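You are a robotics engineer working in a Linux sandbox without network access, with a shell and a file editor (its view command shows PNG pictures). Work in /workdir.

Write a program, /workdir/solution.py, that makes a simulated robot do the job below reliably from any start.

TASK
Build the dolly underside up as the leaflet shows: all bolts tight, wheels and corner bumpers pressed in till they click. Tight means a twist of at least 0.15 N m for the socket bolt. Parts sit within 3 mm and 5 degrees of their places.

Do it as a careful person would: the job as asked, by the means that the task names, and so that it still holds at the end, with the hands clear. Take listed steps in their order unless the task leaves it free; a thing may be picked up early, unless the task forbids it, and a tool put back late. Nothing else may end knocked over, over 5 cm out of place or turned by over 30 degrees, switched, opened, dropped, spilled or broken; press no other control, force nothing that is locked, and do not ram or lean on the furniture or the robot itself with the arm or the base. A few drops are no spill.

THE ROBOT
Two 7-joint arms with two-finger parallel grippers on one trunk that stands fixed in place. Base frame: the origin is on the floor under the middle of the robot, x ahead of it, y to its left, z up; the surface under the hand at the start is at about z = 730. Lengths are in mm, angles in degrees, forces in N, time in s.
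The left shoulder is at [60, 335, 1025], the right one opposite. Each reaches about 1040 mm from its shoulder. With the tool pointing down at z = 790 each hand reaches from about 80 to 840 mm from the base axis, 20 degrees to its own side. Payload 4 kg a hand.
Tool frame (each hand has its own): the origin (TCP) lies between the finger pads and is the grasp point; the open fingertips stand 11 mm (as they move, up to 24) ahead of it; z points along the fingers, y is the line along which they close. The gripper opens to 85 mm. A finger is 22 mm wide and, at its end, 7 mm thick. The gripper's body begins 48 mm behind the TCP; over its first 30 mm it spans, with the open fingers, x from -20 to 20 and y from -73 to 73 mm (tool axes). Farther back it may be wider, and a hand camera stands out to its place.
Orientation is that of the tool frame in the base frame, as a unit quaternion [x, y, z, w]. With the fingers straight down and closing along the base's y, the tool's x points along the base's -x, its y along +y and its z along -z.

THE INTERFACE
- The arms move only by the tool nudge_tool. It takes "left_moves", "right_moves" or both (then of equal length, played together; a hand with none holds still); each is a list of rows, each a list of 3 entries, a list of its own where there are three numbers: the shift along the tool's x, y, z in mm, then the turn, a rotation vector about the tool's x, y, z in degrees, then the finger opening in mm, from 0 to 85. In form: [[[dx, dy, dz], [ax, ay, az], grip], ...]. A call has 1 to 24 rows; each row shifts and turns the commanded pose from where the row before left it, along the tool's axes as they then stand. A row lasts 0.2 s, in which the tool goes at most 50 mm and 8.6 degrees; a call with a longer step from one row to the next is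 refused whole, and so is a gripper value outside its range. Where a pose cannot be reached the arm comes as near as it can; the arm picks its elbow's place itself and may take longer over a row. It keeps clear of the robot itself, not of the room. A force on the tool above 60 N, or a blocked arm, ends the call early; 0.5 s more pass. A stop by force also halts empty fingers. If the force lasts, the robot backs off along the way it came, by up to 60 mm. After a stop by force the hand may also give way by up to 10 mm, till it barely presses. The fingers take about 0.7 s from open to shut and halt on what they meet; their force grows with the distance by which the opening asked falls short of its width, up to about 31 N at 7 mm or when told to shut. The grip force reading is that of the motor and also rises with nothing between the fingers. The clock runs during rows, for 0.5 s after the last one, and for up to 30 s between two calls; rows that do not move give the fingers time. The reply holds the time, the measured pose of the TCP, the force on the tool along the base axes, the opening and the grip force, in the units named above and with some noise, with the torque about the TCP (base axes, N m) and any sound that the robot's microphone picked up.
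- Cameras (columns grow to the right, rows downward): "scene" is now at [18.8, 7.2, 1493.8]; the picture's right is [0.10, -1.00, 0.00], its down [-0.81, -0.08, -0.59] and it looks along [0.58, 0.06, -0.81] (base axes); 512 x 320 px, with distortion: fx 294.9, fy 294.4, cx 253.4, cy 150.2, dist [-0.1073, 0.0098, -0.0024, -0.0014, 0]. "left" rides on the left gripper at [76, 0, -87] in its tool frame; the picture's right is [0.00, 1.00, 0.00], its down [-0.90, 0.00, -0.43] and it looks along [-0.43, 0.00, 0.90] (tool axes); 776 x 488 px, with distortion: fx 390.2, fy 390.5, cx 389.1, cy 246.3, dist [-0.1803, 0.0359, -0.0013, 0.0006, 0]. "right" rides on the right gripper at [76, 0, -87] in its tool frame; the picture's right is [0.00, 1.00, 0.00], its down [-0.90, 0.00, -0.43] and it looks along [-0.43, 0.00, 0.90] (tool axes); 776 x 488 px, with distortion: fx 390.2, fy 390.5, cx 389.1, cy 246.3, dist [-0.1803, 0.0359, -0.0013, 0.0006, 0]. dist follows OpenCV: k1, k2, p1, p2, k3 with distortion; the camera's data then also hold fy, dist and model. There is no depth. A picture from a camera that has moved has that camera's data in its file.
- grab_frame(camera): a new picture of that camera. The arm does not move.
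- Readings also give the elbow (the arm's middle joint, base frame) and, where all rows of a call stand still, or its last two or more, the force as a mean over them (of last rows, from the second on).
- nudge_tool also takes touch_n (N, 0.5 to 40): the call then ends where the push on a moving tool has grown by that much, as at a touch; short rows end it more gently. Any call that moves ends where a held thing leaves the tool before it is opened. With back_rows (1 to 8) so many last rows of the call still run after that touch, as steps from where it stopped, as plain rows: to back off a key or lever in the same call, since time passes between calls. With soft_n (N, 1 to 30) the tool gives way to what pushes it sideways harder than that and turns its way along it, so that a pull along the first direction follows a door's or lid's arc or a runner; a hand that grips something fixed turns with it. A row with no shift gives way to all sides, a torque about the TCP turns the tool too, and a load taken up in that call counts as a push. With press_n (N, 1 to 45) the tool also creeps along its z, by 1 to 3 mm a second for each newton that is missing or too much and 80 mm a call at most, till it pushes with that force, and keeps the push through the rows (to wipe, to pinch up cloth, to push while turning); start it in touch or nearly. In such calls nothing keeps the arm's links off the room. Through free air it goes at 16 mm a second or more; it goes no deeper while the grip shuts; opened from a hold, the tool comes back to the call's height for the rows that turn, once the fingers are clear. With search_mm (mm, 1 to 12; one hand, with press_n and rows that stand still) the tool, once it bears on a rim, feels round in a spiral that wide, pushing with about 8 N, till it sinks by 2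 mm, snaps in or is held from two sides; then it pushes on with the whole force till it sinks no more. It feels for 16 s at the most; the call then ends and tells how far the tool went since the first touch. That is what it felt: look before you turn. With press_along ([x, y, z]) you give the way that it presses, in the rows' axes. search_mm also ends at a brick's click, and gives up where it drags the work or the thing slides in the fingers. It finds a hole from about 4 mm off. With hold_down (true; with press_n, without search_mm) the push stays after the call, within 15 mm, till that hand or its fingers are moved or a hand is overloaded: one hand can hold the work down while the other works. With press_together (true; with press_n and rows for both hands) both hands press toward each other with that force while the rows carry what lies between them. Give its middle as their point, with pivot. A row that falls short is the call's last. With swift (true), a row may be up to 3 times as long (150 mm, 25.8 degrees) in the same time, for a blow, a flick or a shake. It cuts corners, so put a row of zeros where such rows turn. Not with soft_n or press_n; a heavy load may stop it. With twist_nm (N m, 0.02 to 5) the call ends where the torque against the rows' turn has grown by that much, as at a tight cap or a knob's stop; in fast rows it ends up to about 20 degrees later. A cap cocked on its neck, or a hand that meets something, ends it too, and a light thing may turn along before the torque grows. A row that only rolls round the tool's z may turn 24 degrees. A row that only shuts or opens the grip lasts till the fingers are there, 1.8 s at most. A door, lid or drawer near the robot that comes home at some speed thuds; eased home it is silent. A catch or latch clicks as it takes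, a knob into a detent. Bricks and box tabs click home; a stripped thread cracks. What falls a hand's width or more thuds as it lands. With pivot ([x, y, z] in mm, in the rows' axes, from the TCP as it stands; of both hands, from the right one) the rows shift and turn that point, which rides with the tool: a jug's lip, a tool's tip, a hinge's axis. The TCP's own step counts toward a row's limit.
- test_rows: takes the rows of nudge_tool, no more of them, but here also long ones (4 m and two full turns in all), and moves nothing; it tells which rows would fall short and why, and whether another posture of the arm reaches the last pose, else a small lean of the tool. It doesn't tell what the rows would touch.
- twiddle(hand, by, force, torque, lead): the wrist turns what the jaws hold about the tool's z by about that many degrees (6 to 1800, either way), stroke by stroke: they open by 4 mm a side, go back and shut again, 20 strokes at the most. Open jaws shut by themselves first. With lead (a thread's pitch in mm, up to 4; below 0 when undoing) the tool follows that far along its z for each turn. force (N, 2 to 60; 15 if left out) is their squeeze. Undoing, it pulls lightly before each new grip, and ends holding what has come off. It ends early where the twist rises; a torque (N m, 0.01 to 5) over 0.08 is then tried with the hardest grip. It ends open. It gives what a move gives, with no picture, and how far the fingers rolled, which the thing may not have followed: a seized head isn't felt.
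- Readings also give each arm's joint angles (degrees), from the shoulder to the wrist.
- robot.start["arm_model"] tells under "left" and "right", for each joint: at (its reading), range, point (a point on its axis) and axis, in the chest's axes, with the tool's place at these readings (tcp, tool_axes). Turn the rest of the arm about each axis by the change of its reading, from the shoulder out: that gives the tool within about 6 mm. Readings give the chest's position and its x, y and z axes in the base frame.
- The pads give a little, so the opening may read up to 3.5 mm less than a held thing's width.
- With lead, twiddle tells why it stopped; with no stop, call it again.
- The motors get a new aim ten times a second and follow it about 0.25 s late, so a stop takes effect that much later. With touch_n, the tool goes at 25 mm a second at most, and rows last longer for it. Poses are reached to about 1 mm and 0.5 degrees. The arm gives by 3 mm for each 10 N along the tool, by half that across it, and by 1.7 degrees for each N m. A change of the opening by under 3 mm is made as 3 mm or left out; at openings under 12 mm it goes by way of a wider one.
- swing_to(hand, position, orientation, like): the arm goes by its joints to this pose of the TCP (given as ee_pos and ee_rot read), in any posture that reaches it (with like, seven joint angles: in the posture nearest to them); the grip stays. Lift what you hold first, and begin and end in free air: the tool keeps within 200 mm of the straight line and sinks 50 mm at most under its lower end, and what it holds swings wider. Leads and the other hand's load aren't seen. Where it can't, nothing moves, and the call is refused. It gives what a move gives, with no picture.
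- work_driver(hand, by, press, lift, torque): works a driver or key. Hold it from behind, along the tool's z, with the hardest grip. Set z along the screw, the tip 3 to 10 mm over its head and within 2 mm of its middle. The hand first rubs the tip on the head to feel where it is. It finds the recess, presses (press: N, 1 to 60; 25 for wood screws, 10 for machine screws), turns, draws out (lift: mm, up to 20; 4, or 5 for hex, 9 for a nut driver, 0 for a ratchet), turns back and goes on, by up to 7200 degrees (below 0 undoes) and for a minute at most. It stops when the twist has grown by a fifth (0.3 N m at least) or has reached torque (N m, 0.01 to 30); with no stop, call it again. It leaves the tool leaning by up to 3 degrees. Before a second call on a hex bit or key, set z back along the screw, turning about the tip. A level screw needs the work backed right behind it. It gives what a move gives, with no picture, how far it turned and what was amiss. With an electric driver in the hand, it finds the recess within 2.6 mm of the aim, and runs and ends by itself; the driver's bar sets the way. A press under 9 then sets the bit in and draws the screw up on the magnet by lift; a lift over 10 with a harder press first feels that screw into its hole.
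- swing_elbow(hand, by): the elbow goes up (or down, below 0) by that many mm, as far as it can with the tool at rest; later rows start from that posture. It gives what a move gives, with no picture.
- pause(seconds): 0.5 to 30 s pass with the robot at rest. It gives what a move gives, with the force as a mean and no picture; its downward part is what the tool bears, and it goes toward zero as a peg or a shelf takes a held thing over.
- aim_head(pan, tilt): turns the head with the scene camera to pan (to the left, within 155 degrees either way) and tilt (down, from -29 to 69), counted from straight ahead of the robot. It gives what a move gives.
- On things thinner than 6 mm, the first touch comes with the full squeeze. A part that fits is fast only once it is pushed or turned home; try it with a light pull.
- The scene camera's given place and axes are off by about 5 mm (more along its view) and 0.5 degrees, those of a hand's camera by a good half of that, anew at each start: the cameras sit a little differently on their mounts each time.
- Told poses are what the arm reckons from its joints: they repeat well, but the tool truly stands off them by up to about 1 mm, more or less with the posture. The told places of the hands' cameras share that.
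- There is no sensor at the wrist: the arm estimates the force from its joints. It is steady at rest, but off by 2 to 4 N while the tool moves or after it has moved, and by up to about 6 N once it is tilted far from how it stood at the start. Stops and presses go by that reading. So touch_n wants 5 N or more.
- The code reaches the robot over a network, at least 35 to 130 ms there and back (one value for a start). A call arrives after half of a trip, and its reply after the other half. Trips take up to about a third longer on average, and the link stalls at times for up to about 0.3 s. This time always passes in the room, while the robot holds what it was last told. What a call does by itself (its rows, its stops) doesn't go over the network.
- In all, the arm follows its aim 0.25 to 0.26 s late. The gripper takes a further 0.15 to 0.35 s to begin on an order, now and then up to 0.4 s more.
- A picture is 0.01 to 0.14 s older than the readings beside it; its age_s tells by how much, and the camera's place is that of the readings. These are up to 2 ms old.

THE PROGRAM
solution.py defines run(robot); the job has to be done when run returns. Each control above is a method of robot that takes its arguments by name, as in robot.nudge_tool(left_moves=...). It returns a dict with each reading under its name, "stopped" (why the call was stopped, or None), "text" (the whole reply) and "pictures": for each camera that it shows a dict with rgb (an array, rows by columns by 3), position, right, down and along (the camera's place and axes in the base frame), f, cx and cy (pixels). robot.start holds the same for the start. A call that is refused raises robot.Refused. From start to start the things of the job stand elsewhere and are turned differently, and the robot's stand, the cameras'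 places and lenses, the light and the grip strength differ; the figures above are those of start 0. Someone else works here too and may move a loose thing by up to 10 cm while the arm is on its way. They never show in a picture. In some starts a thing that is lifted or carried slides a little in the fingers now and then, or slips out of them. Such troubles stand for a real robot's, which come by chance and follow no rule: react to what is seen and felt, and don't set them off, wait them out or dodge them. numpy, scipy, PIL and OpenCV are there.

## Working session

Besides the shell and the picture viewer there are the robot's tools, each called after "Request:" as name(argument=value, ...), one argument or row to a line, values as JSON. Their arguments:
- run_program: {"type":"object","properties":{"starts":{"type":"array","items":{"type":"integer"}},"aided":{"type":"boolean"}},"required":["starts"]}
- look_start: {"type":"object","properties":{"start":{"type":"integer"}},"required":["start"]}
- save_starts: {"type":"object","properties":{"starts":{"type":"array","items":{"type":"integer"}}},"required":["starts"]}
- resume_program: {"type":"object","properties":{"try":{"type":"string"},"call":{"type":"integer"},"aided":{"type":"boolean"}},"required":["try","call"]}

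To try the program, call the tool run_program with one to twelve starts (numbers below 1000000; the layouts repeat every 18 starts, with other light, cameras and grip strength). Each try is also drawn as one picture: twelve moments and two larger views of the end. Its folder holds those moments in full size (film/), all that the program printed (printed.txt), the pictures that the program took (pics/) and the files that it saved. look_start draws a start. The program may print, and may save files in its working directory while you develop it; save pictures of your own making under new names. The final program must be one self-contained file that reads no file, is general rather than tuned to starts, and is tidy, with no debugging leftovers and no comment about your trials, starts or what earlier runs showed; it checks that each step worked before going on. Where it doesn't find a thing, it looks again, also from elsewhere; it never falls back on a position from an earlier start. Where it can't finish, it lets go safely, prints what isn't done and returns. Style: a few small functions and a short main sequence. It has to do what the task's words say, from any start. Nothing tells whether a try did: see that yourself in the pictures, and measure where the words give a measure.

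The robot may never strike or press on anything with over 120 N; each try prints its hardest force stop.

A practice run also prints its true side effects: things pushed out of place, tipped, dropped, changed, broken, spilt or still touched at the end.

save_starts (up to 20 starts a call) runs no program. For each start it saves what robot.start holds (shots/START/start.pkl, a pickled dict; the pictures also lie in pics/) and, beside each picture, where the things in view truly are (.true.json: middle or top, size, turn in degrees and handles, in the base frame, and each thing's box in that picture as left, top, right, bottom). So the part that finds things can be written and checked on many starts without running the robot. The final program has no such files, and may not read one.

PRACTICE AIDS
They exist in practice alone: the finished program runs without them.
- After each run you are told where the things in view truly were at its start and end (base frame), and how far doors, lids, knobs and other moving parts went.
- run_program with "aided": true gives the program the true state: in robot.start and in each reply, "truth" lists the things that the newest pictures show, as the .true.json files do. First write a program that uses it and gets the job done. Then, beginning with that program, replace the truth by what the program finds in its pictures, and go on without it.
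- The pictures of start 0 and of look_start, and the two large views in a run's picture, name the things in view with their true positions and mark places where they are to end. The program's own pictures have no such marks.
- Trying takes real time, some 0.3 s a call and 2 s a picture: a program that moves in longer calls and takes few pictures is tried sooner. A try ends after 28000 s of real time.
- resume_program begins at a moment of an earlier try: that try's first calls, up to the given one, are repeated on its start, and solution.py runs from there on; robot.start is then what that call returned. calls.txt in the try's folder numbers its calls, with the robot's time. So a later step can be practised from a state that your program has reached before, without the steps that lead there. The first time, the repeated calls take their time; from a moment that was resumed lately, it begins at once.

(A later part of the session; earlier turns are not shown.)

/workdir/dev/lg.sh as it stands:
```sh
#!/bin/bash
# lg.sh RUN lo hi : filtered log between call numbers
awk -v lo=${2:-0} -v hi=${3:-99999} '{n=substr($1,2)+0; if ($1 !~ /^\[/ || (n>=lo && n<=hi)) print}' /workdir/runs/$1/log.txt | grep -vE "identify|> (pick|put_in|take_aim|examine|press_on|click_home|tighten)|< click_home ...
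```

Request:
run_program(
  starts=[57,68,74,77,78,79,80,81,82,83,84,85],
)

```text
start 57: the program ran to its end; ended at 1873 s after 834 calls; force stops 0; side effects: none; picture: runs/029_start57/film.png
truly, at the start (base frame, mm): castor fork middle [364.0, -29.0, 764.0], turned 143.0 degrees; castor fork middle [393.0, 255.0, 764.0], turned -32.0 degrees; castor fork middle [632.0, 223.0, 764.0], turned 14.0 degrees; castor fork middle [642.0, 300.0, 764.0], turned 165.0 degrees; socket bolt middle [358.0, -108.0, 747.0], turned 43.0 degrees; castor wheel middle [340.0, 460.0, 749.0], turned -16.0 degrees; corner bumper middle [381.0, -455.0, 748.0], turned 119.0 degrees; socket bolt middle [374.0, -386.0, 747.0], turned 98.0 degrees; castor wheel middle [442.0, 462.0, 754.0], turned 107.0 degrees; corner bumper middle [366.0, -322.0, 750.0], turned 101.0 degrees; socket bolt middle [348.0, 61.0, 747.0], turned 175.0 degrees; castor wheel middle [548.0, 460.0, 749.0], turned 93.0 degrees; corner bumper middle [589.0, -434.0, 750.0], turned -51.0 degrees; socket bolt middle [345.0, -274.0, 747.0], turned 175.0 degrees; castor wheel middle [690.0, 416.0, 749.0], turned -2.0 degrees; corner bumper middle [518.0, -403.0, 750.0], turned -132.0 degrees
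truly, at the end (base frame, mm): castor fork middle [478.0, 86.0, 777.0], turned -90.0 degrees; castor fork middle [594.0, -86.0, 777.0], turned 90.0 degrees; castor fork middle [594.0, 85.0, 777.0], turned -90.0 degrees; castor fork middle [477.0, -87.0, 777.0], turned 89.0 degrees; socket bolt middle [478.0, -59.0, 756.0], turned 58.0 degrees; castor wheel middle [477.0, -106.0, 789.0], turned -89.0 degrees; corner bumper middle [437.0, -143.0, 768.0], turned -87.0 degrees; socket bolt middle [478.0, 59.0, 756.0], turned -84.0 degrees; castor wheel middle [594.0, -105.0, 789.0], turned -91.0 degrees; corner bumper middle [438.0, 143.0, 768.0], turned -158.0 degrees; castor wheel middle [478.0, 105.0, 789.0], turned 93.0 degrees; corner bumper middle [633.0, -144.0, 768.0], turned 104.0 degrees; castor wheel middle [594.0, 104.0, 789.0], turned 89.0 degrees; corner bumper middle [634.0, 142.0, 768.0], turned 83.0 degrees; hex key middle [630.0, -235.0, 805.0], turned -90.0 degrees
wheel at corner (1, 1): stopped in row 8 (left hand): the held thing left the tool; the commanded pose is now the measured one
bumper at corner (-1, -1): stopped in row 18 (right hand): the held thing left the tool; the commanded pose is now the measured one
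The dolly is built.
clock 1873 calls 834 cpu 114 real 2503

start 68: the program ran to its end; ended at 1771 s after 719 calls; force stops 0; side effects: none; picture: runs/029_start68/film.png
truly, at the start (base frame, mm): castor fork middle [447.0, 270.0, 764.0], turned 2.0 degrees; castor fork middle [367.0, 101.0, 764.0], turned -123.0 degrees; castor fork middle [548.0, 316.0, 764.0], turned -96.0 degrees; castor fork middle [652.0, 334.0, 764.0], turned 81.0 degrees; socket bolt middle [388.0, -254.0, 747.0], turned 76.0 degrees; castor wheel middle [391.0, 475.0, 759.0], turned 170.0 degrees; corner bumper middle [467.0, -406.0, 748.0], turned -95.0 degrees; socket bolt middle [368.0, -346.0, 747.0], turned 32.0 degrees; castor wheel middle [366.0, 206.0, 759.0], turned 77.0 degrees; corner bumper middle [326.0, -77.0, 750.0], turned -13.0 degrees; socket bolt middle [418.0, -275.0, 747.0], turned -49.0 degrees; castor wheel middle [466.0, 376.0, 759.0], turned -41.0 degrees; corner bumper middle [519.0, -399.0, 750.0], turned 86.0 degrees; socket bolt middle [330.0, -306.0, 747.0], turned 45.0 degrees; castor wheel middle [480.0, 489.0, 759.0], turned -127.0 degrees; corner bumper middle [342.0, -147.0, 750.0], turned -37.0 degrees
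truly, at the end (base frame, mm): castor fork middle [479.0, -37.0, 777.0], turned 89.0 degrees; castor fork middle [479.0, 136.0, 777.0], turned -90.0 degrees; castor fork middle [595.0, 136.0, 777.0], turned -90.0 degrees; castor fork middle [595.0, -36.0, 777.0], turned 90.0 degrees; castor wheel middle [478.0, 155.0, 789.0], turned -90.0 degrees; corner bumper middle [438.0, 193.0, 768.0], turned 129.0 degrees; socket bolt middle [594.0, 109.0, 756.0], turned -130.0 degrees; castor wheel middle [595.0, -55.0, 789.0], turned -92.0 degrees; corner bumper middle [439.0, -93.0, 768.0], turned 52.0 degrees; socket bolt middle [478.0, 109.0, 756.0], turned -47.0 degrees; castor wheel middle [479.0, -56.0, 789.0], turned -91.0 degrees; corner bumper middle [635.0, -93.0, 768.0], turned 30.0 degrees; socket bolt middle [595.0, -9.0, 756.0], turned 79.0 degrees; castor wheel middle [595.0, 155.0, 789.0], turned 90.0 degrees; corner bumper middle [634.0, 193.0, 768.0], turned 0.0 degrees; hex key middle [631.0, -185.0, 805.0], turned -90.0 degrees
The dolly is built.
clock 1771 calls 719 cpu 101 real 2400

start 74: the program ran to its end; ended at 2183 s after 878 calls; force stops 1, the hardest at 60 N; side effects: none; picture: runs/029_start74/film.png
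truly, at the start (base frame, mm): castor fork middle [523.0, 422.0, 764.0], turned -118.0 degrees; castor fork middle [825.0, 530.0, 764.0], turned 111.0 degrees; castor fork middle [698.0, 366.0, 764.0], turned -96.0 degrees; castor fork middle [790.0, 335.0, 764.0], turned 31.0 degrees; socket bolt middle [545.0, 27.0, 747.0], turned 3.0 degrees; castor wheel middle [482.0, 198.0, 759.0], turned -37.0 degrees; corner bumper middle [508.0, -237.0, 750.0], turned -20.0 degrees; socket bolt middle [634.0, -140.0, 747.0], turned 100.0 degrees; castor wheel middle [722.0, 561.0, 749.0], turned 98.0 degrees; corner bumper middle [485.0, -70.0, 750.0], turned 148.0 degrees; socket bolt middle [532.0, -144.0, 747.0], turned 164.0 degrees; castor wheel middle [588.0, 328.0, 759.0], turned 72.0 degrees; corner bumper middle [607.0, -196.0, 750.0], turned -144.0 degrees; socket bolt middle [541.0, 157.0, 747.0], turned 75.0 degrees; castor wheel middle [548.0, 519.0, 759.0], turned -14.0 degrees; corner bumper middle [494.0, -295.0, 750.0], turned 10.0 degrees
truly, at the end (base frame, mm): castor fork middle [745.0, 185.0, 777.0], turned -90.0 degrees; castor fork middle [630.0, 185.0, 777.0], turned -90.0 degrees; castor fork middle [745.0, 14.0, 777.0], turned 90.0 degrees; castor fork middle [629.0, 13.0, 777.0], turned 90.0 degrees; castor wheel middle [745.0, -5.0, 789.0], turned 90.0 degrees; corner bumper middle [785.0, 242.0, 768.0], turned 43.0 degrees; socket bolt middle [629.0, 159.0, 756.0], turned 135.0 degrees; castor wheel middle [745.0, 204.0, 789.0], turned -91.0 degrees; corner bumper middle [785.0, -44.0, 768.0], turned -107.0 degrees; castor wheel middle [629.0, -6.0, 789.0], turned -90.0 degrees; corner bumper middle [589.0, -43.0, 768.0], turned 150.0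 degrees; castor wheel middle [630.0, 204.0, 789.0], turned -90.0 degrees; corner bumper middle [589.0, 243.0, 768.0], turned 0.0 degrees
wheel at corner (-1, -1): the wheel is not where it was
The dolly is built.
clock 2183 calls 878 cpu 132 real 2834

start 77: the program ran to its end; ended at 2053 s after 952 calls; force stops 0; side effects: none; picture: runs/029_start77/film.png
truly, at the start (base frame, mm): castor fork middle [441.0, 219.0, 764.0], turned 72.0 degrees; castor fork middle [368.0, 52.0, 764.0], turned 6.0 degrees; castor fork middle [736.0, 266.0, 752.0], turned -18.0 degrees; castor fork middle [631.0, 266.0, 764.0], turned -86.0 degrees; socket bolt middle [550.0, -427.0, 747.0], turned 65.0 degrees; castor wheel middle [524.0, 267.0, 759.0], turned -114.0 degrees; corner bumper middle [388.0, -259.0, 750.0], turned -13.0 degrees; socket bolt middle [464.0, -356.0, 747.0], turned 50.0 degrees; castor wheel middle [357.0, 200.0, 759.0], turned -78.0 degrees; corner bumper middle [347.0, -103.0, 750.0], turned -175.0 degrees; socket bolt middle [619.0, -361.0, 747.0], turned -5.0 degrees; castor wheel middle [465.0, 386.0, 759.0], turned 116.0 degrees; corner bumper middle [591.0, -432.0, 750.0], turned -4.0 degrees; socket bolt middle [355.0, -388.0, 747.0], turned -8.0 degrees; castor wheel middle [659.0, 444.0, 759.0], turned 40.0 degrees; corner bumper middle [504.0, -419.0, 750.0], turned -107.0 degrees
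truly, at the end (base frame, mm): castor fork middle [478.0, -86.0, 777.0], turned 90.0 degrees; castor fork middle [595.0, -86.0, 777.0], turned 90.0 degrees; castor fork middle [478.0, 86.0, 777.0], turned -90.0 degrees; castor fork middle [595.0, 86.0, 777.0], turned -90.0 degrees; castor wheel middle [479.0, -105.0, 789.0], turned -91.0 degrees; corner bumper middle [438.0, 143.0, 768.0], turned 25.0 degrees; castor wheel middle [595.0, 105.0, 789.0], turned 90.0 degrees; corner bumper middle [634.0, 143.0, 768.0], turned -61.0 degrees; castor wheel middle [478.0, 105.0, 789.0], turned 90.0 degrees; corner bumper middle [438.0, -143.0, 768.0], turned -118.0 degrees; socket bolt middle [478.0, 59.0, 756.0], turned -47.0 degrees; castor wheel middle [595.0, -105.0, 789.0], turned 90.0 degrees; corner bumper middle [634.0, -143.0, 768.0], turned -91.0 degrees; hex key middle [631.0, -235.0, 805.0], turned -90.0 degrees
fork at corner (1, -1): the fork has shifted too far in the hand
bolt at corner (1, 1): stopped in row 5 (right hand): the held thing left the tool; the commanded pose is now the measured one
bumper at corner (1, -1): stopped in row 11 (right hand): the held thing left the tool; the commanded pose is now the measured one
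The dolly is built.
clock 2053 calls 952 cpu 160 real 2718

start 78: the program ran to its end; ended at 2180 s after 1077 calls; force stops 0; side effects: none; picture: runs/029_start78/film.png
truly, at the start (base frame, mm): castor fork middle [465.0, 247.0, 764.0], turned 43.0 degrees; castor fork middle [573.0, 266.0, 764.0], turned -82.0 degrees; castor fork middle [661.0, 241.0, 764.0], turned 98.0 degrees; castor fork middle [771.0, 291.0, 764.0], turned -72.0 degrees; socket bolt middle [467.0, -302.0, 747.0], turned -5.0 degrees; castor wheel middle [470.0, 417.0, 759.0], turned -141.0 degrees; corner bumper middle [469.0, -430.0, 750.0], turned 180.0 degrees; socket bolt middle [431.0, -216.0, 747.0], turned 9.0 degrees; castor wheel middle [700.0, 448.0, 759.0], turned -164.0 degrees; corner bumper middle [509.0, -294.0, 750.0], turned 77.0 degrees; socket bolt middle [406.0, -82.0, 742.0], turned 178.0 degrees; castor wheel middle [590.0, 373.0, 759.0], turned -1.0 degrees; corner bumper middle [622.0, -356.0, 750.0], turned 88.0 degrees; socket bolt middle [430.0, -159.0, 747.0], turned 49.0 degrees; castor wheel middle [606.0, 460.0, 749.0], turned -171.0 degrees; corner bumper middle [459.0, -70.0, 750.0], turned -81.0 degrees
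truly, at the end (base frame, mm): castor fork middle [694.0, -86.0, 777.0], turned 90.0 degrees; castor fork middle [695.0, 86.0, 777.0], turned -90.0 degrees; castor fork middle [578.0, -86.0, 777.0], turned 90.0 degrees; castor fork middle [578.0, 86.0, 777.0], turned -90.0 degrees; socket bolt middle [694.0, 59.0, 756.0], turned -101.0 degrees; castor wheel middle [695.0, 105.0, 789.0], turned 90.0 degrees; corner bumper middle [538.0, 143.0, 768.0], turned -90.0 degrees; castor wheel middle [578.0, -105.0, 789.0], turned 90.0 degrees; corner bumper middle [538.0, -143.0, 768.0], turned 86.0 degrees; castor wheel middle [578.0, 105.0, 789.0], turned 91.0 degrees; corner bumper middle [734.0, -143.0, 768.0], turned -120.0 degrees; castor wheel middle [694.0, -105.0, 789.0], turned -90.0 degrees; corner bumper middle [734.0, 143.0, 768.0], turned -61.0 degrees
fork at corner (1, 1): the fork is not where it was
bolt at corner (1, 1): stopped in row 10 (left hand): the held thing left the tool; the commanded pose is now the measured one
wheel at corner (1, -1): stopped in row 15 (left hand): the held thing left the tool; the commanded pose is now the measured one
wheel at corner (1, -1): stopped in row 13 (left hand): the held thing left the tool; the commanded pose is now the measured one
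wheel at corner (-1, 1): stopped in row 8 (left hand): the held thing left the tool; the commanded pose is now the measured one
The dolly is built.
clock 2180 calls 1077 cpu 242 real 2866

start 79: the program ran to its end; ended at 1853 s after 770 calls; force stops 0; side effects: none; picture: runs/029_start79/film.png
truly, at the start (base frame, mm): castor fork middle [351.0, 100.0, 764.0], turned -45.0 degrees; castor fork middle [465.0, 296.0, 764.0], turned 7.0 degrees; castor fork middle [548.0, 366.0, 764.0], turned -96.0 degrees; castor fork middle [636.0, 319.0, 764.0], turned -69.0 degrees; socket bolt middle [387.0, -329.0, 747.0], turned 172.0 degrees; castor wheel middle [410.0, 516.0, 759.0], turned -104.0 degrees; corner bumper middle [357.0, -29.0, 750.0], turned 21.0 degrees; socket bolt middle [424.0, -75.0, 747.0], turned 80.0 degrees; castor wheel middle [460.0, 445.0, 759.0], turned 2.0 degrees; corner bumper middle [438.0, -295.0, 750.0], turned 136.0 degrees; socket bolt middle [503.0, -328.0, 747.0], turned 40.0 degrees; castor wheel middle [690.0, 494.0, 749.0], turned 143.0 degrees; corner bumper middle [333.0, -237.0, 750.0], turned 146.0 degrees; socket bolt middle [582.0, -311.0, 747.0], turned 96.0 degrees; castor wheel middle [344.0, 316.0, 759.0], turned 82.0 degrees; corner bumper middle [324.0, -102.0, 750.0], turned -178.0 degrees
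truly, at the end (base frame, mm): castor fork middle [594.0, 14.0, 777.0], turned 90.0 degrees; castor fork middle [478.0, 13.0, 777.0], turned 90.0 degrees; castor fork middle [478.0, 186.0, 777.0], turned -90.0 degrees; castor fork middle [594.0, 185.0, 777.0], turned -90.0 degrees; castor wheel middle [478.0, 205.0, 789.0], turned -90.0 degrees; corner bumper middle [634.0, -43.0, 768.0], turned 54.0 degrees; castor wheel middle [478.0, -6.0, 789.0], turned -90.0 degrees; corner bumper middle [438.0, 243.0, 768.0], turned -13.0 degrees; castor wheel middle [594.0, 204.0, 789.0], turned -90.0 degrees; corner bumper middle [438.0, -43.0, 768.0], turned -152.0 degrees; socket bolt middle [478.0, 41.0, 756.0], turned 145.0 degrees; castor wheel middle [594.0, -5.0, 789.0], turned 90.0 degrees; corner bumper middle [634.0, 243.0, 768.0], turned -136.0 degrees
fork at corner (1, 1): the fingers closed on nothing
The dolly is built.
clock 1853 calls 770 cpu 150 real 2492

start 80: the program ran to its end; ended at 1883 s after 815 calls; force stops 0; side effects: none; picture: runs/029_start80/film.png
truly, at the start (base frame, mm): castor fork middle [460.0, 327.0, 764.0], turned 2.0 degrees; castor fork middle [440.0, 464.0, 764.0], turned 6.0 degrees; castor fork middle [648.0, 366.0, 764.0], turned -96.0 degrees; castor fork middle [769.0, 364.0, 764.0], turned 33.0 degrees; socket bolt middle [502.0, 91.0, 747.0], turned 166.0 degrees; castor wheel middle [610.0, 546.0, 759.0], turned -170.0 degrees; corner bumper middle [475.0, -68.0, 750.0], turned 79.0 degrees; socket bolt middle [483.0, -310.0, 747.0], turned -85.0 degrees; castor wheel middle [479.0, 202.0, 759.0], turned -53.0 degrees; corner bumper middle [437.0, -233.0, 750.0], turned -154.0 degrees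; socket bolt middle [444.0, 137.0, 747.0], turned -6.0 degrees; castor wheel middle [793.0, 462.0, 754.0], turned 66.0 degrees; corner bumper middle [485.0, -153.0, 750.0], turned -176.0 degrees; socket bolt middle [446.0, 97.0, 747.0], turned 140.0 degrees; castor wheel middle [693.0, 544.0, 759.0], turned 98.0 degrees; corner bumper middle [685.0, -319.0, 750.0], turned 180.0 degrees
truly, at the end (base frame, mm): castor fork middle [579.0, 13.0, 777.0], turned 90.0 degrees; castor fork middle [579.0, 185.0, 777.0], turned -90.0 degrees; castor fork middle [695.0, 13.0, 777.0], turned 90.0 degrees; castor fork middle [695.0, 185.0, 777.0], turned -90.0 degrees; socket bolt middle [578.0, 158.0, 756.0], turned -17.0 degrees; castor wheel middle [695.0, -6.0, 789.0], turned -90.0 degrees; corner bumper middle [538.0, -44.0, 768.0], turned 105.0 degrees; castor wheel middle [579.0, 204.0, 789.0], turned 90.0 degrees; corner bumper middle [538.0, 242.0, 768.0], turned -166.0 degrees; castor wheel middle [579.0, -6.0, 789.0], turned -89.0 degrees; corner bumper middle [734.0, 242.0, 768.0], turned -74.0 degrees; castor wheel middle [695.0, 204.0, 789.0], turned -90.0 degrees; corner bumper middle [734.0, -44.0, 768.0], turned 14.0 degrees
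bolt at corner (-1, 1): stopped in row 23 (right hand): the held thing left the tool; the commanded pose is now the measured one
The dolly is built.
clock 1883 calls 815 cpu 148 real 2538

start 81: the program ran to its end; ended at 2135 s after 971 calls; force stops 0; side effects: none; picture: runs/029_start81/film.png
truly, at the start (base frame, mm): castor fork middle [620.0, 334.0, 764.0], turned 44.0 degrees; castor fork middle [471.0, 446.0, 764.0], turned 89.0 degrees; castor fork middle [709.0, 398.0, 764.0], turned -90.0 degrees; castor fork middle [857.0, 375.0, 759.0], turned -10.0 degrees; socket bolt middle [560.0, -287.0, 747.0], turned 62.0 degrees; castor wheel middle [513.0, 560.0, 749.0], turned -155.0 degrees; corner bumper middle [735.0, -334.0, 750.0], turned 8.0 degrees; socket bolt middle [470.0, 159.0, 747.0], turned 6.0 degrees; castor wheel middle [637.0, 560.0, 749.0], turned -113.0 degrees; corner bumper middle [680.0, -300.0, 750.0], turned -13.0 degrees; socket bolt middle [539.0, -177.0, 747.0], turned -72.0 degrees; castor wheel middle [475.0, 294.0, 759.0], turned 45.0 degrees; corner bumper middle [485.0, -211.0, 750.0], turned -101.0 degrees; socket bolt middle [758.0, -281.0, 747.0], turned 121.0 degrees; castor wheel middle [842.0, 454.0, 754.0], turned 108.0 degrees; corner bumper middle [488.0, -57.0, 750.0], turned 112.0 degrees
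truly, at the end (base frame, mm): castor fork middle [745.0, 186.0, 777.0], turned -90.0 degrees; castor fork middle [745.0, 14.0, 777.0], turned 90.0 degrees; castor fork middle [628.0, 14.0, 777.0], turned 90.0 degrees; castor fork middle [629.0, 187.0, 777.0], turned -90.0 degrees; castor wheel middle [629.0, 206.0, 789.0], turned -91.0 degrees; corner bumper middle [588.0, 243.0, 768.0], turned 13.0 degrees; castor wheel middle [628.0, -5.0, 789.0], turned -90.0 degrees; corner bumper middle [588.0, -43.0, 768.0], turned -69.0 degrees; socket bolt middle [744.0, 159.0, 756.0], turned -112.0 degrees; castor wheel middle [745.0, 205.0, 789.0], turned -90.0 degrees; corner bumper middle [784.0, 243.0, 768.0], turned -74.0 degrees; castor wheel middle [745.0, -5.0, 789.0], turned -89.0 degrees; corner bumper middle [784.0, -43.0, 768.0], turned 60.0 degrees
wheel at corner (1, 1): the wheel is not in its seat
bumper at corner (1, -1): the bumper is not in its seat
bumper at corner (1, -1): the bumper is not in its seat
The dolly is built.
clock 2135 calls 971 cpu 417 real 2931

start 82: the program ran to its end; ended at 1704 s after 696 calls; force stops 0; side effects: none; picture: runs/029_start82/film.png
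truly, at the start (base frame, mm): castor fork middle [447.0, 343.0, 764.0], turned -90.0 degrees; castor fork middle [529.0, 336.0, 764.0], turned 97.0 degrees; castor fork middle [648.0, 268.0, 764.0], turned 145.0 degrees; castor fork middle [654.0, 356.0, 764.0], turned -166.0 degrees; socket bolt middle [497.0, -339.0, 747.0], turned -38.0 degrees; castor wheel middle [778.0, 482.0, 759.0], turned 37.0 degrees; corner bumper middle [479.0, -198.0, 750.0], turned -171.0 degrees; socket bolt middle [447.0, -307.0, 747.0], turned 30.0 degrees; castor wheel middle [659.0, 513.0, 753.0], turned 117.0 degrees; corner bumper middle [493.0, -399.0, 750.0], turned -47.0 degrees; socket bolt middle [462.0, -337.0, 747.0], turned 69.0 degrees; castor wheel middle [588.0, 513.0, 753.0], turned -27.0 degrees; corner bumper middle [667.0, -378.0, 750.0], turned 133.0 degrees; socket bolt middle [602.0, -252.0, 747.0], turned -64.0 degrees; castor wheel middle [757.0, 406.0, 759.0], turned -104.0 degrees; corner bumper middle [471.0, -265.0, 750.0], turned -97.0 degrees
truly, at the end (base frame, mm): castor fork middle [579.0, 136.0, 777.0], turned -90.0 degrees; castor fork middle [695.0, 136.0, 777.0], turned -90.0 degrees; castor fork middle [579.0, -36.0, 777.0], turned 90.0 degrees; castor fork middle [694.0, -36.0, 777.0], turned 90.0 degrees; castor wheel middle [694.0, -55.0, 789.0], turned 91.0 degrees; corner bumper middle [734.0, 193.0, 768.0], turned 149.0 degrees; socket bolt middle [694.0, 109.0, 756.0], turned -136.0 degrees; castor wheel middle [579.0, 155.0, 789.0], turned -90.0 degrees; corner bumper middle [734.0, -93.0, 768.0], turned -166.0 degrees; castor wheel middle [579.0, -55.0, 789.0], turned 90.0 degrees; corner bumper middle [538.0, -93.0, 768.0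], turned -1.0 degrees; castor wheel middle [695.0, 155.0, 789.0], turned 90.0 degrees; corner bumper middle [538.0, 193.0, 768.0], turned 46.0 degrees
The dolly is built.
clock 1704 calls 696 cpu 95 real 2301

start 83: the program ran to its end; ended at 2011 s after 966 calls; force stops 0; side effects: none; picture: runs/029_start83/film.png
truly, at the start (base frame, mm): castor fork middle [340.0, 366.0, 764.0], turned -90.0 degrees; castor fork middle [419.0, 385.0, 764.0], turned -77.0 degrees; castor fork middle [498.0, 366.0, 764.0], turned -96.0 degrees; castor fork middle [582.0, 400.0, 764.0], turned 138.0 degrees; socket bolt middle [347.0, 21.0, 747.0], turned 28.0 degrees; castor wheel middle [279.0, 257.0, 759.0], turned -21.0 degrees; corner bumper middle [342.0, -301.0, 750.0], turned -128.0 degrees; castor wheel middle [335.0, 189.0, 759.0], turned 77.0 degrees; corner bumper middle [490.0, -266.0, 750.0], turned 156.0 degrees; castor wheel middle [284.0, 474.0, 759.0], turned 120.0 degrees; corner bumper middle [296.0, -70.0, 750.0], turned -173.0 degrees; socket bolt middle [283.0, -284.0, 747.0], turned 62.0 degrees; castor wheel middle [454.0, 548.0, 759.0], turned -90.0 degrees; corner bumper middle [302.0, -180.0, 750.0], turned 179.0 degrees; hex key middle [580.0, -135.0, 805.0], turned -90.0 degrees; dolly deck middle [485.0, 100.0, 758.0], turned -90.0 degrees
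truly, at the end (base frame, mm): castor fork middle [429.0, 185.0, 777.0], turned -90.0 degrees; castor fork middle [428.0, 13.0, 777.0], turned 90.0 degrees; castor fork middle [545.0, 13.0, 777.0], turned 90.0 degrees; castor fork middle [544.0, 186.0, 777.0], turned -90.0 degrees; castor wheel middle [428.0, -6.0, 789.0], turned -90.0 degrees; corner bumper middle [388.0, 243.0, 768.0], turned -60.0 degrees; socket bolt middle [428.0, 159.0, 756.0], turned -46.0 degrees; castor wheel middle [544.0, 205.0, 789.0], turned -90.0 degrees; corner bumper middle [388.0, -43.0, 768.0], turned 61.0 degrees; castor wheel middle [429.0, 204.0, 789.0], turned -90.0 degrees; corner bumper middle [584.0, 243.0, 768.0], turned -150.0 degrees; castor wheel middle [545.0, -6.0, 789.0], turned 90.0 degrees; corner bumper middle [584.0, -43.0, 768.0], turned -117.0 degrees; hex key middle [581.0, -135.0, 805.0], turned -90.0 degrees
bolt at corner (1, -1): the bolt is not in its hole
bolt at corner (-1, -1): stopped in row 11 (left hand): the held thing left the tool; the commanded pose is now the measured one
bolt at corner (-1, 1): the bolt is not where it was
The dolly is built.
clock 2011 calls 966 cpu 214 real 2733

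start 84: the program ran to its end; ended at 1641 s after 680 calls; force stops 0; side effects: none; picture: runs/029_start84/film.png
truly, at the start (base frame, mm): castor fork middle [292.0, 311.0, 764.0], turned 142.0 degrees; castor fork middle [413.0, 568.0, 758.0], turned -180.0 degrees; castor fork middle [498.0, 366.0, 764.0], turned -96.0 degrees; castor fork middle [672.0, 378.0, 758.0], turned 41.0 degrees; socket bolt middle [371.0, -80.0, 747.0], turned 26.0 degrees; castor wheel middle [299.0, 200.0, 759.0], turned 126.0 degrees; corner bumper middle [291.0, -244.0, 750.0], turned -130.0 degrees; socket bolt middle [413.0, -341.0, 747.0], turned 126.0 degrees; castor wheel middle [403.0, 418.0, 759.0], turned -75.0 degrees; corner bumper middle [297.0, -160.0, 750.0], turned -135.0 degrees; socket bolt middle [282.0, -87.0, 747.0], turned 7.0 degrees; castor wheel middle [503.0, 563.0, 753.0], turned -141.0 degrees; corner bumper middle [477.0, -335.0, 750.0], turned -45.0 degrees; socket bolt middle [422.0, -179.0, 747.0], turned 150.0 degrees; castor wheel middle [624.0, 525.0, 759.0], turned 83.0 degrees; corner bumper middle [431.0, -263.0, 750.0], turned 28.0 degrees
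truly, at the end (base frame, mm): castor fork middle [428.0, 14.0, 777.0], turned 90.0 degrees; castor fork middle [428.0, 186.0, 777.0], turned -90.0 degrees; castor fork middle [544.0, 13.0, 777.0], turned 90.0 degrees; castor fork middle [544.0, 185.0, 777.0], turned -90.0 degrees; castor wheel middle [544.0, 204.0, 789.0], turned 90.0 degrees; corner bumper middle [584.0, -43.0, 768.0], turned -37.0 degrees; castor wheel middle [428.0, -5.0, 789.0], turned -90.0 degrees; corner bumper middle [584.0, 243.0, 768.0], turned 165.0 degrees; socket bolt middle [544.0, 41.0, 756.0], turned 72.0 degrees; castor wheel middle [544.0, -6.0, 789.0], turned -90.0 degrees; corner bumper middle [388.0, -43.0, 768.0], turned 16.0 degrees; socket bolt middle [544.0, 159.0, 756.0], turned 174.0 degrees; castor wheel middle [428.0, 205.0, 789.0], turned 89.0 degrees; corner bumper middle [388.0, 243.0, 768.0], turned 105.0 degrees; hex key middle [580.0, -135.0, 805.0], turned -90.0 degrees
The dolly is built.
clock 1641 calls 680 cpu 102 real 2278

start 85: the program ran to its end; ended at 1731 s after 695 calls; force stops 0; side effects: none; picture: runs/029_start85/film.png
truly, at the start (base frame, mm): castor fork middle [512.0, 425.0, 764.0], turned -25.0 degrees; castor fork middle [395.0, 258.0, 764.0], turned -110.0 degrees; castor fork middle [598.0, 366.0, 764.0], turned -96.0 degrees; castor fork middle [733.0, 357.0, 764.0], turned -13.0 degrees; socket bolt middle [469.0, -335.0, 747.0], turned 40.0 degrees; castor wheel middle [396.0, 562.0, 754.0], turned 7.0 degrees; corner bumper middle [510.0, -179.0, 750.0], turned -5.0 degrees; socket bolt middle [641.0, -299.0, 747.0], turned 62.0 degrees; castor wheel middle [727.0, 449.0, 759.0], turned -155.0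 degrees; corner bumper middle [414.0, -91.0, 750.0], turned 51.0 degrees; socket bolt middle [429.0, 75.0, 747.0], turned 69.0 degrees; castor wheel middle [391.0, 475.0, 759.0], turned -99.0 degrees; corner bumper middle [408.0, -219.0, 750.0], turned -84.0 degrees; socket bolt middle [641.0, -246.0, 747.0], turned 28.0 degrees; castor wheel middle [477.0, 560.0, 749.0], turned 172.0 degrees; corner bumper middle [414.0, -331.0, 750.0], turned -117.0 degrees
truly, at the end (base frame, mm): castor fork middle [528.0, 14.0, 777.0], turned 90.0 degrees; castor fork middle [529.0, 186.0, 777.0], turned -90.0 degrees; castor fork middle [645.0, 13.0, 777.0], turned 90.0 degrees; castor fork middle [645.0, 185.0, 777.0], turned -90.0 degrees; castor wheel middle [645.0, -6.0, 789.0], turned 90.0 degrees; corner bumper middle [684.0, -43.0, 768.0], turned 53.0 degrees; socket bolt middle [644.0, 159.0, 756.0], turned -106.0 degrees; castor wheel middle [645.0, 204.0, 789.0], turned -90.0 degrees; corner bumper middle [488.0, -43.0, 768.0], turned -1.0 degrees; socket bolt middle [644.0, 41.0, 756.0], turned 157.0 degrees; castor wheel middle [529.0, 205.0, 789.0], turned -90.0 degrees; corner bumper middle [684.0, 243.0, 768.0], turned -60.0 degrees; socket bolt middle [528.0, 159.0, 756.0], turned -106.0 degrees; castor wheel middle [528.0, -5.0, 789.0], turned -90.0 degrees; corner bumper middle [488.0, 243.0, 768.0], turned 31.0 degrees
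The dolly is built.
clock 1731 calls 695 cpu 96 real 2375
```

```bash
cd /workdir; for d in runs/029_*; do echo $d snaps $(grep -c "heard:.*snap" $d/log.txt) torque $(grep twiddle $d/log.txt | grep -c torque) twiddles $(grep -c twiddle $d/log.txt) refused $(grep -c REFUSED $d/log.txt) swings $(grep -c "swing_to" $d/log.txt) other: $(grep -o "heard: .*" $d/log.txt | grep -v snap | sort | uniq -c | tr '\n' ' '); done; grep -n TROUBLE runs/029_start{74,81,83,77,79}/log.txt | cut -c1-150; grep twiddle runs/029_start85/log.txt | cut -c1-400; grep -n "60 N\|force" runs/029_start74/log.txt | cut -c1-250 | head
```

```text
runs/029_start57 snaps 8 torque 4 twiddles 12 refused 1 swings 7 other:
runs/029_start68 snaps 8 torque 4 twiddles 14 refused 0 swings 3 other:
runs/029_start74 snaps 8 torque 4 twiddles 17 refused 0 swings 3 other:
runs/029_start77 snaps 8 torque 4 twiddles 14 refused 0 swings 3 other:
runs/029_start78 snaps 8 torque 4 twiddles 12 refused 0 swings 4 other:
runs/029_start79 snaps 8 torque 4 twiddles 12 refused 0 swings 5 other:
runs/029_start80 snaps 8 torque 4 twiddles 12 refused 0 swings 2 other:
runs/029_start81 snaps 8 torque 4 twiddles 12 refused 0 swings 2 other:
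runs/029_start82 snaps 8 torque 4 twiddles 12 refused 0 swings 3 other:
runs/029_start83 snaps 8 torque 4 twiddles 12 refused 0 swings 3 other:
runs/029_start84 snaps 8 torque 4 twiddles 12 refused 0 swings 2 other:
runs/029_start85 snaps 8 torque 4 twiddles 12 refused 0 swings 3 other:
runs/029_start74/log.txt:332:[636 1842]   TROUBLE the wheel is not where it was
runs/029_start81/log.txt:246:[512 1422]  TROUBLE the wheel is not in its seat
runs/029_start81/log.txt:321:[653 1632]  TROUBLE the bumper is not in its seat
runs/029_start81/log.txt:358:[762 1818]  TROUBLE the bumper is not in its seat
runs/029_start83/log.txt:100:[196 291]   TROUBLE the bolt is not in its hole
runs/029_start83/log.txt:162:[388 850]    TROUBLE stopped in row 11 (left hand): the held thing left the tool; the commanded pose is now the measured 
runs/029_start83/log.txt:210:[526 1202]   TROUBLE the bolt is not where it was
runs/029_start77/log.txt:40:[78 108]    TROUBLE the fork has shifted too far in the hand
runs/029_start77/log.txt:159:[342 690]    TROUBLE stopped in row 5 (right hand): the held thing left the tool; the commanded pose is now the measured 
runs/029_start77/log.txt:337:[774 1813]    TROUBLE stopped in row 11 (right hand): the held thing left the tool; the commanded pose is now the measure
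runs/029_start79/log.txt:45:[93 144]   TROUBLE the fingers closed on nothing
[203 384]   twiddle left {'by': 1800} [643.3, 41.5, 786.1] F [-1.6, -0.2, -0.4] w 19.5 fingers rolled: 980.0 | strokes: 6
[215 466]   twiddle left {'by': 1800} [643.7, 41.0, 788.4] F [-1.5, -1.5, 0.3] w 18.9 fingers rolled: 980.0 | strokes: 6
[227 523]   twiddle left {'by': 1800} [644.0, 41.1, 784.8] F [-1.6, -1.2, -0.8] w 20.4 fingers rolled: 272.0 | strokes: 5 | stopped: the twist at the wrist rose to the torque asked for
[269 649]   twiddle left {'by': 1800} [643.7, 159.4, 788.3] F [0.7, -0.9, -0.7] w 19.5 fingers rolled: 810.0 | strokes: 6
[281 731]   twiddle left {'by': 1800} [644.4, 159.1, 787.7] F [-2.0, -0.6, -1.3] w 20.1 fingers rolled: 980.0 | strokes: 6
[293 790]   twiddle left {'by': 1800} [643.7, 159.2, 787.9] F [-0.2, -0.5, -0.7] w 19.5 fingers rolled: 375.0 | strokes: 5 | stopped: the twist at the wrist rose to the torque asked for
[334 913]   twiddle right {'by': 1800} [527.9, 42.4, 787.1] F [1.1, -1.6, 0.8] w 20.7 fingers rolled: 810.0 | strokes: 6
[346 984]   twiddle right {'by': 1800} [527.1, 41.9, 787.4] F [1.7, -1.3, 0.1] w 20.7 fingers rolled: 810.0 | strokes: 6
[358 1056]   twiddle right {'by': 1800} [527.2, 42.1, 787.9] F [1.8, -0.8, 0.5] w 19.5 fingers rolled: 566.0 | strokes: 7 | stopped: the twist at the wrist rose to the torque asked for
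[398 1172]   twiddle left {'by': 1800} [527.5, 159.8, 787.5] F [-0.4, -0.6, 0.3] w 19.5 fingers rolled: 820.0 | strokes: 6
[410 1243]   twiddle left {'by': 1800} [527.6, 159.1, 786.1] F [-1.1, -2.1, -0.5] w 20.1 fingers rolled: 820.0 | strokes: 6
[422 1315]   twiddle left {'by': 1800} [527.7, 159.0, 788.6] F [0.4, -1.8, -0.6] w 20.4 fingers rolled: 550.0 | strokes: 7 | stopped: the twist at the wrist rose to the torque asked for
201:[493 1374]   nudge_tool right {'press_n': 8} [606.9, 159.4, 783.7] F [-1.9, 4.0, -2.8] w 11.6 stops so far: 1, the hardest at 60 N | stopped in row 6 (right hand): the force on the tool passed its limit at 60 N (the readings are from after the st
202:[494 1375]   nudge_tool right {} [608.1, 158.6, 784.7] F [0.5, 2.7, -2.0] w 19.7 stops so far: 1, the hardest at 60 N
203:[495 1376]   nudge_tool right {} [607.6, 158.3, 825.2] F [1.1, 4.1, 0.9] w 19.7 stops so far: 1, the hardest at 60 N
205:[497 1382]   nudge_tool right {} [483.3, -231.2, 1030.8] F [2.0, 2.5, -1.5] w 19.7 stops so far: 1, the hardest at 60 N
206:[498 1385]   nudge_tool right {} [398.9, -498.4, 1031.5] F [2.8, 3.4, -1.1] w 19.7 stops so far: 1, the hardest at 60 N
207:[500 1390]   nudge_tool left {} [666.8, 146.8, 831.8] F [-1.0, 0.6, 0.2] w 20.0 stops so far: 1, the hardest at 60 N
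208:[503 1391]   nudge_tool left {} [632.2, 167.6, 812.5] F [-1.2, -0.5, 0.2] w 20.0 stops so far: 1, the hardest at 60 N
210:[506 1393]   nudge_tool left {} [629.0, 159.5, 809.9] F [-1.7, 1.0, 0.8] w 20.0 stops so far: 1, the hardest at 60 N
211:[507 1394]   nudge_tool left {'touch_n': 10} [629.0, 159.2, 797.1] F [-1.7, 0.6, 0.4] w 20.0 stops so far: 1, the hardest at 60 N
212:[508 1396]   nudge_tool left {'touch_n': 10} [628.0, 159.2, 790.2] F [0.4, 0.1, 0.4] w 20.0 stops so far: 1, the hardest at 60 N
```

View /workdir/runs/029_start81/film.png

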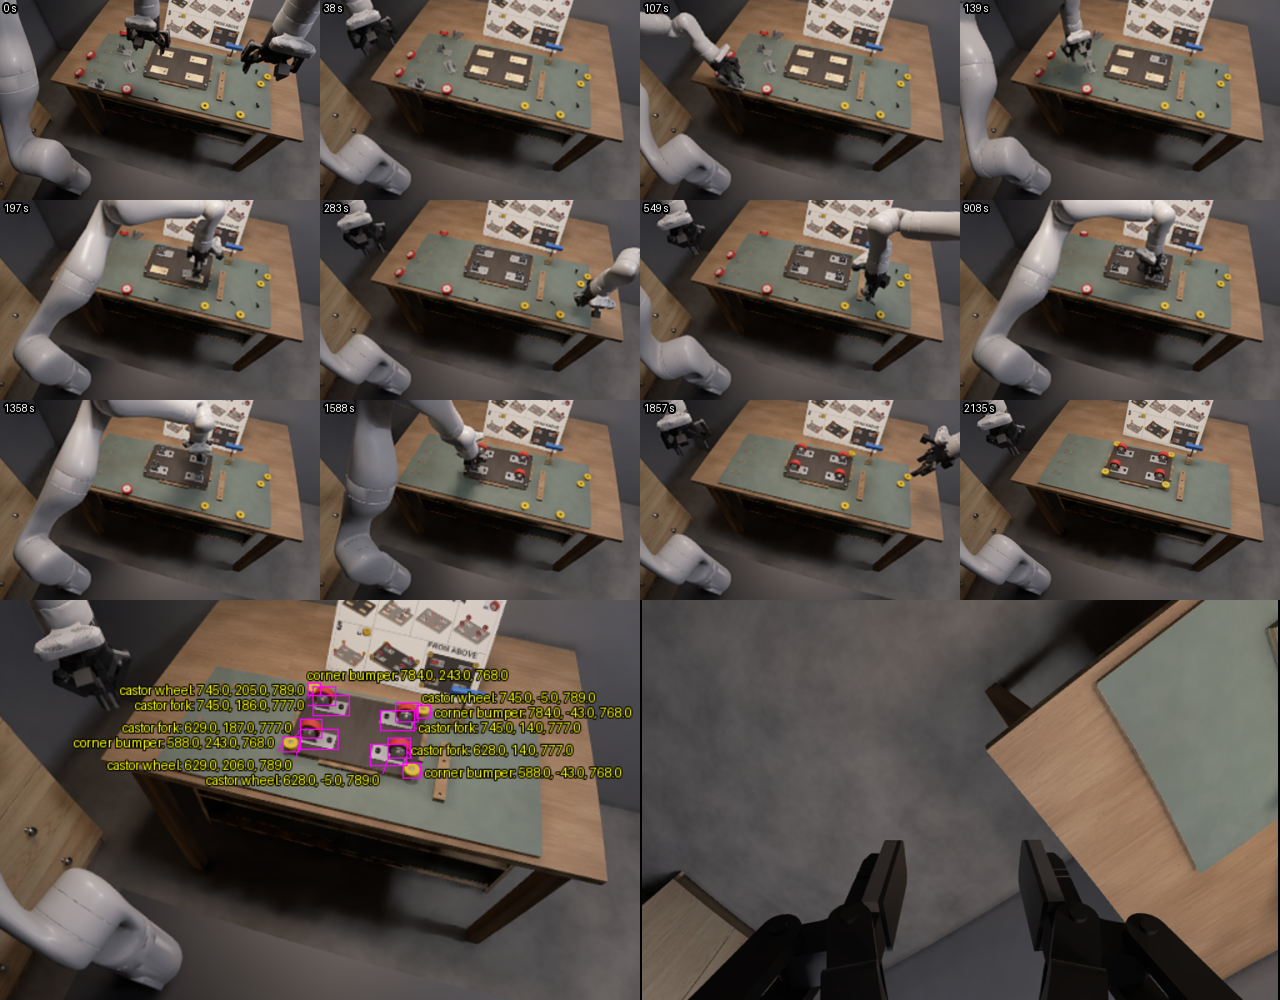

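```bash
cd /workdir && W=230 dev/lg.sh 029_start81 490 580; echo; W=230 dev/lg.sh 029_start81 630 830; echo; W=260 dev/lg.sh 029_start74 470 530 | sed 's/stops so far: 1, the hardest at 60 N//' | grep -v "w [0-9.]* *$" 
```

```text
[492 1394] < examine [474.8 293.6 759.5]/1
[498 1404] < pick w 50.0 miss [0.1 0. -0.5]
[501 1408] held wheel 0.78 0.79 [1.4 0.3 -0.6 0.5 0.6 -0.5]
[501 1408] locate deck 0.72 [2.2 -0.9 0.4 0.1 -0.3 -0.3]
[504 1415] left {'press_n': 10} [735.9, 204.8, 797.0] F [-2.4, 0.3, 9.2] w 50.0 
[512 1422] < seated wheel False 2 0.79 [4.5 -2. 0.6 1. 0.8 -0.3] 0.79 0.79
[512 1422] TROUBLE the wheel is not in its seat
[512 1422] > recover (wheel,(1,1)) 0
[570 1488] < seated wheel True 2 0.53 [3.4 -1.9 0.1 -0.3 1. 3.3] 0.38 0.53 0.50
[570 1488] stock wh[637.3 563.9 748.4]/18 wh[512.8 564. 748. ]/18 bu[488.2 -58.2 750.3]/1 bu[679.3 -298.7 751.4]/5 bu[734.3 -332. 751. ]/4 bu[485.1 -211. 755. ]/20
[570 1488] > install wheel (1,1)
[574 1517] left {'press_n': 38} [741.1, 206.1, 837.2] F [-17.2, 4.2, 37.5] w 0.0 heard: snap
[575 1518] < press_on -0.87
[575 1518] > install wheel (-1,-1)
[575 1518] < choose Plan(left 3.9 at [637.3 563.9 748.4] tilt 27>45 w50 hold [0. 0. 12.7] to [626.6 -4.6 789.1])

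[633 1604] < examine [485.8 -210.9 750.6]/2
[639 1614] < pick w 34.3 miss [-0.7 0. 0.3]
[642 1618] held bumper 0.77 0.80 [0. 0.2 -0.7 0.2 -2.7 0.3]
[642 1618] locate deck 0.58 [2.1 0.6 -0. 0. -0. -0.1]
[645 1626] left {'press_n': 16} [783.7, -42.6, 792.7] F [-5.5, 0.5, 15.8] w 34.7 
[653 1632] < seated bumper False 2 0.34 [5.1 -2.8 5.8 0.9 -4.3 1.3] 0.16 0.32 0.34
[653 1632] TROUBLE the bumper is not in its seat
[653 1632] > recover (bumper,(1,-1)) 25
[707 1717] < seated bumper False 2 0.42 [2.4 -0.7 7.2 -0.5 0.9 0.5] 0.32 0.33 0.20 0.19 0.18 0.14 0.10 0.13 0.11 0.17 0.18 0.19 0.14 0.11 0.09 0.12 0.10 0.11 0.11 0.10 0.12 0.10 0.09 0.11 0.12 0.16 0.16 0.14 0.19 0.14 0.10 0.09 0.
[707 1717] stock bu[488.1 -58. 750.5]/2 bu[679. -298.8 751.2]/5 bu[787.1 -44.4 778.1]/33 bu[733.8 -331.6 751.9]/7
[707 1717] > install bumper (1,-1)
[707 1717] < choose Plan(left 11.6 at [787.1 -44.4 778.1] tilt 27>30 w34 hold [0. 0. 17.5] to [499.4 29.6 757. ])
[716 1761] < examine [787.7 -44.7 776.8]/30
[722 1770] < pick w 34.7 miss [-0.5 0. -0. ]
[722 1770] > lay_down left [499.4 29.6 757. ]
[733 1782] < examine [504. 33.8 750.8]/4
[733 1782] < choose Plan(left 6.0 at [504. 33.8 750.8] tilt 26>30 w34 hold [-6. 0. 20.] to [782.8 -41.6 768.1])
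[739 1789] < examine [504. 33.6 749.9]/0
[745 1798] < pick w 34.0 miss [-0.5 0. -0.5]
[748 1803] held bumper 0.82 0.84 [0.6 0.2 -2.4 0.2 -5.4 0.1]
[748 1803] locate deck 0.57 [1.9 0.4 -0. 0. -0. -0.2]
[751 1805] held bumper 0.82 0.84 [0. -0. -0.1 0. -0.3 -0. ]
[751 1805] locate deck 0.71 [1.5 -0.9 -0. 0. 0. 0.1]
[754 1812] left {'press_n': 16} [782.9, -41.6, 788.5] F [-6.7, 1.1, 14.5] w 34.7 
[762 1818] < seated bumper False 2 0.36 [2.9 -2.7 8. -1.5 2.9 0.1] 0.27 0.36 0.35
[762 1818] TROUBLE the bumper is not in its seat
[762 1818] > recover (bumper,(1,-1)) -25
[816 1875] < seated bumper False 2 0.48 [-96.7 141.6 -8. -0. -0.1 -0.2] 0.48 0.35 0.41 0.44
[816 1875] stock bu[680.1 -299.3 751.5]/6 bu[735.1 -332.3 751.3]/5 bu[784.3 -42.3 781.1]/25 bu[488.9 -58.4 750.9]/4
[816 1875] > install bumper (1,-1)
[816 1875] < choose Plan(left 11.8 at [784.3 -42.3 781.1] tilt 20>15 w34 hold [0. 0. 17.5] to [499.4 19.6 757. ])
[825 1919] < examine [786.2 -44.7 777. ]/20

[475 1348] < examine [509. 0.7 748. ]/78
[475 1348] < choose Plan(right 8.3 at [509. 0.7 748. ] tilt 13>65 w13 hold [-6.6 0. 22.8] to [627.1 158.5 766.9])
[481 1356] < examine [509.8 -0.2 748.3]/76
[487 1366] < pick w 12.5 miss [-0.1 0. -0.3]
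[490 1370] held bolt 0.90 0.90 [0.7 -0.1 0.1 0. -1.2 0.1]
[490 1370] locate deck 0.64 [0.4 0.1 0.1 -0.1 0.1 0. ]
[493 1374] right {'press_n': 8} [606.9, 159.4, 783.7] F [-1.9, 4.0, -2.8] w 11.6  | stop: the force on the tool passed its limit at 60 N (the readings are from after the stop); the commanded pose is now the measured one
[504 1391] < seated bolt True 2 0.77 [1.5 0.7 0.7 -0.2 -0.1 0. ] 0.67 0.77 0.56 0.42 0.30 0.36 0.44 0.44 0.49 0.52 0.59 0.30
[509 1467] twiddle left {'by': 1800} [628.4, 159.1, 788.8] F [-1.7, -0.4, 0.3] w 19.7  | fingers rolled: 980.0 | strokes: 6
[516 1473] < seated bolt True 2 0.87 [1.3 0.3 -1.8 -0.1 -0. 0.2] 0.87 0.86 0.55 0.30 0.51 0.60 0.43 0.51 0.39 0.26 0.27
[521 1537] twiddle left {'by': 1800} [627.8, 159.1, 789.2] F [-0.7, 0.1, 0.6] w 20.9  | fingers rolled: 800.0 | strokes: 5
[528 1543] < seated bolt True 2 0.93 [1.3 0.3 -5.3 -0.3 -0.1 -0.1] 0.91 0.93 0.93 0.27 0.49 0.53 0.48 0.37 0.38 0.30 0.32
```

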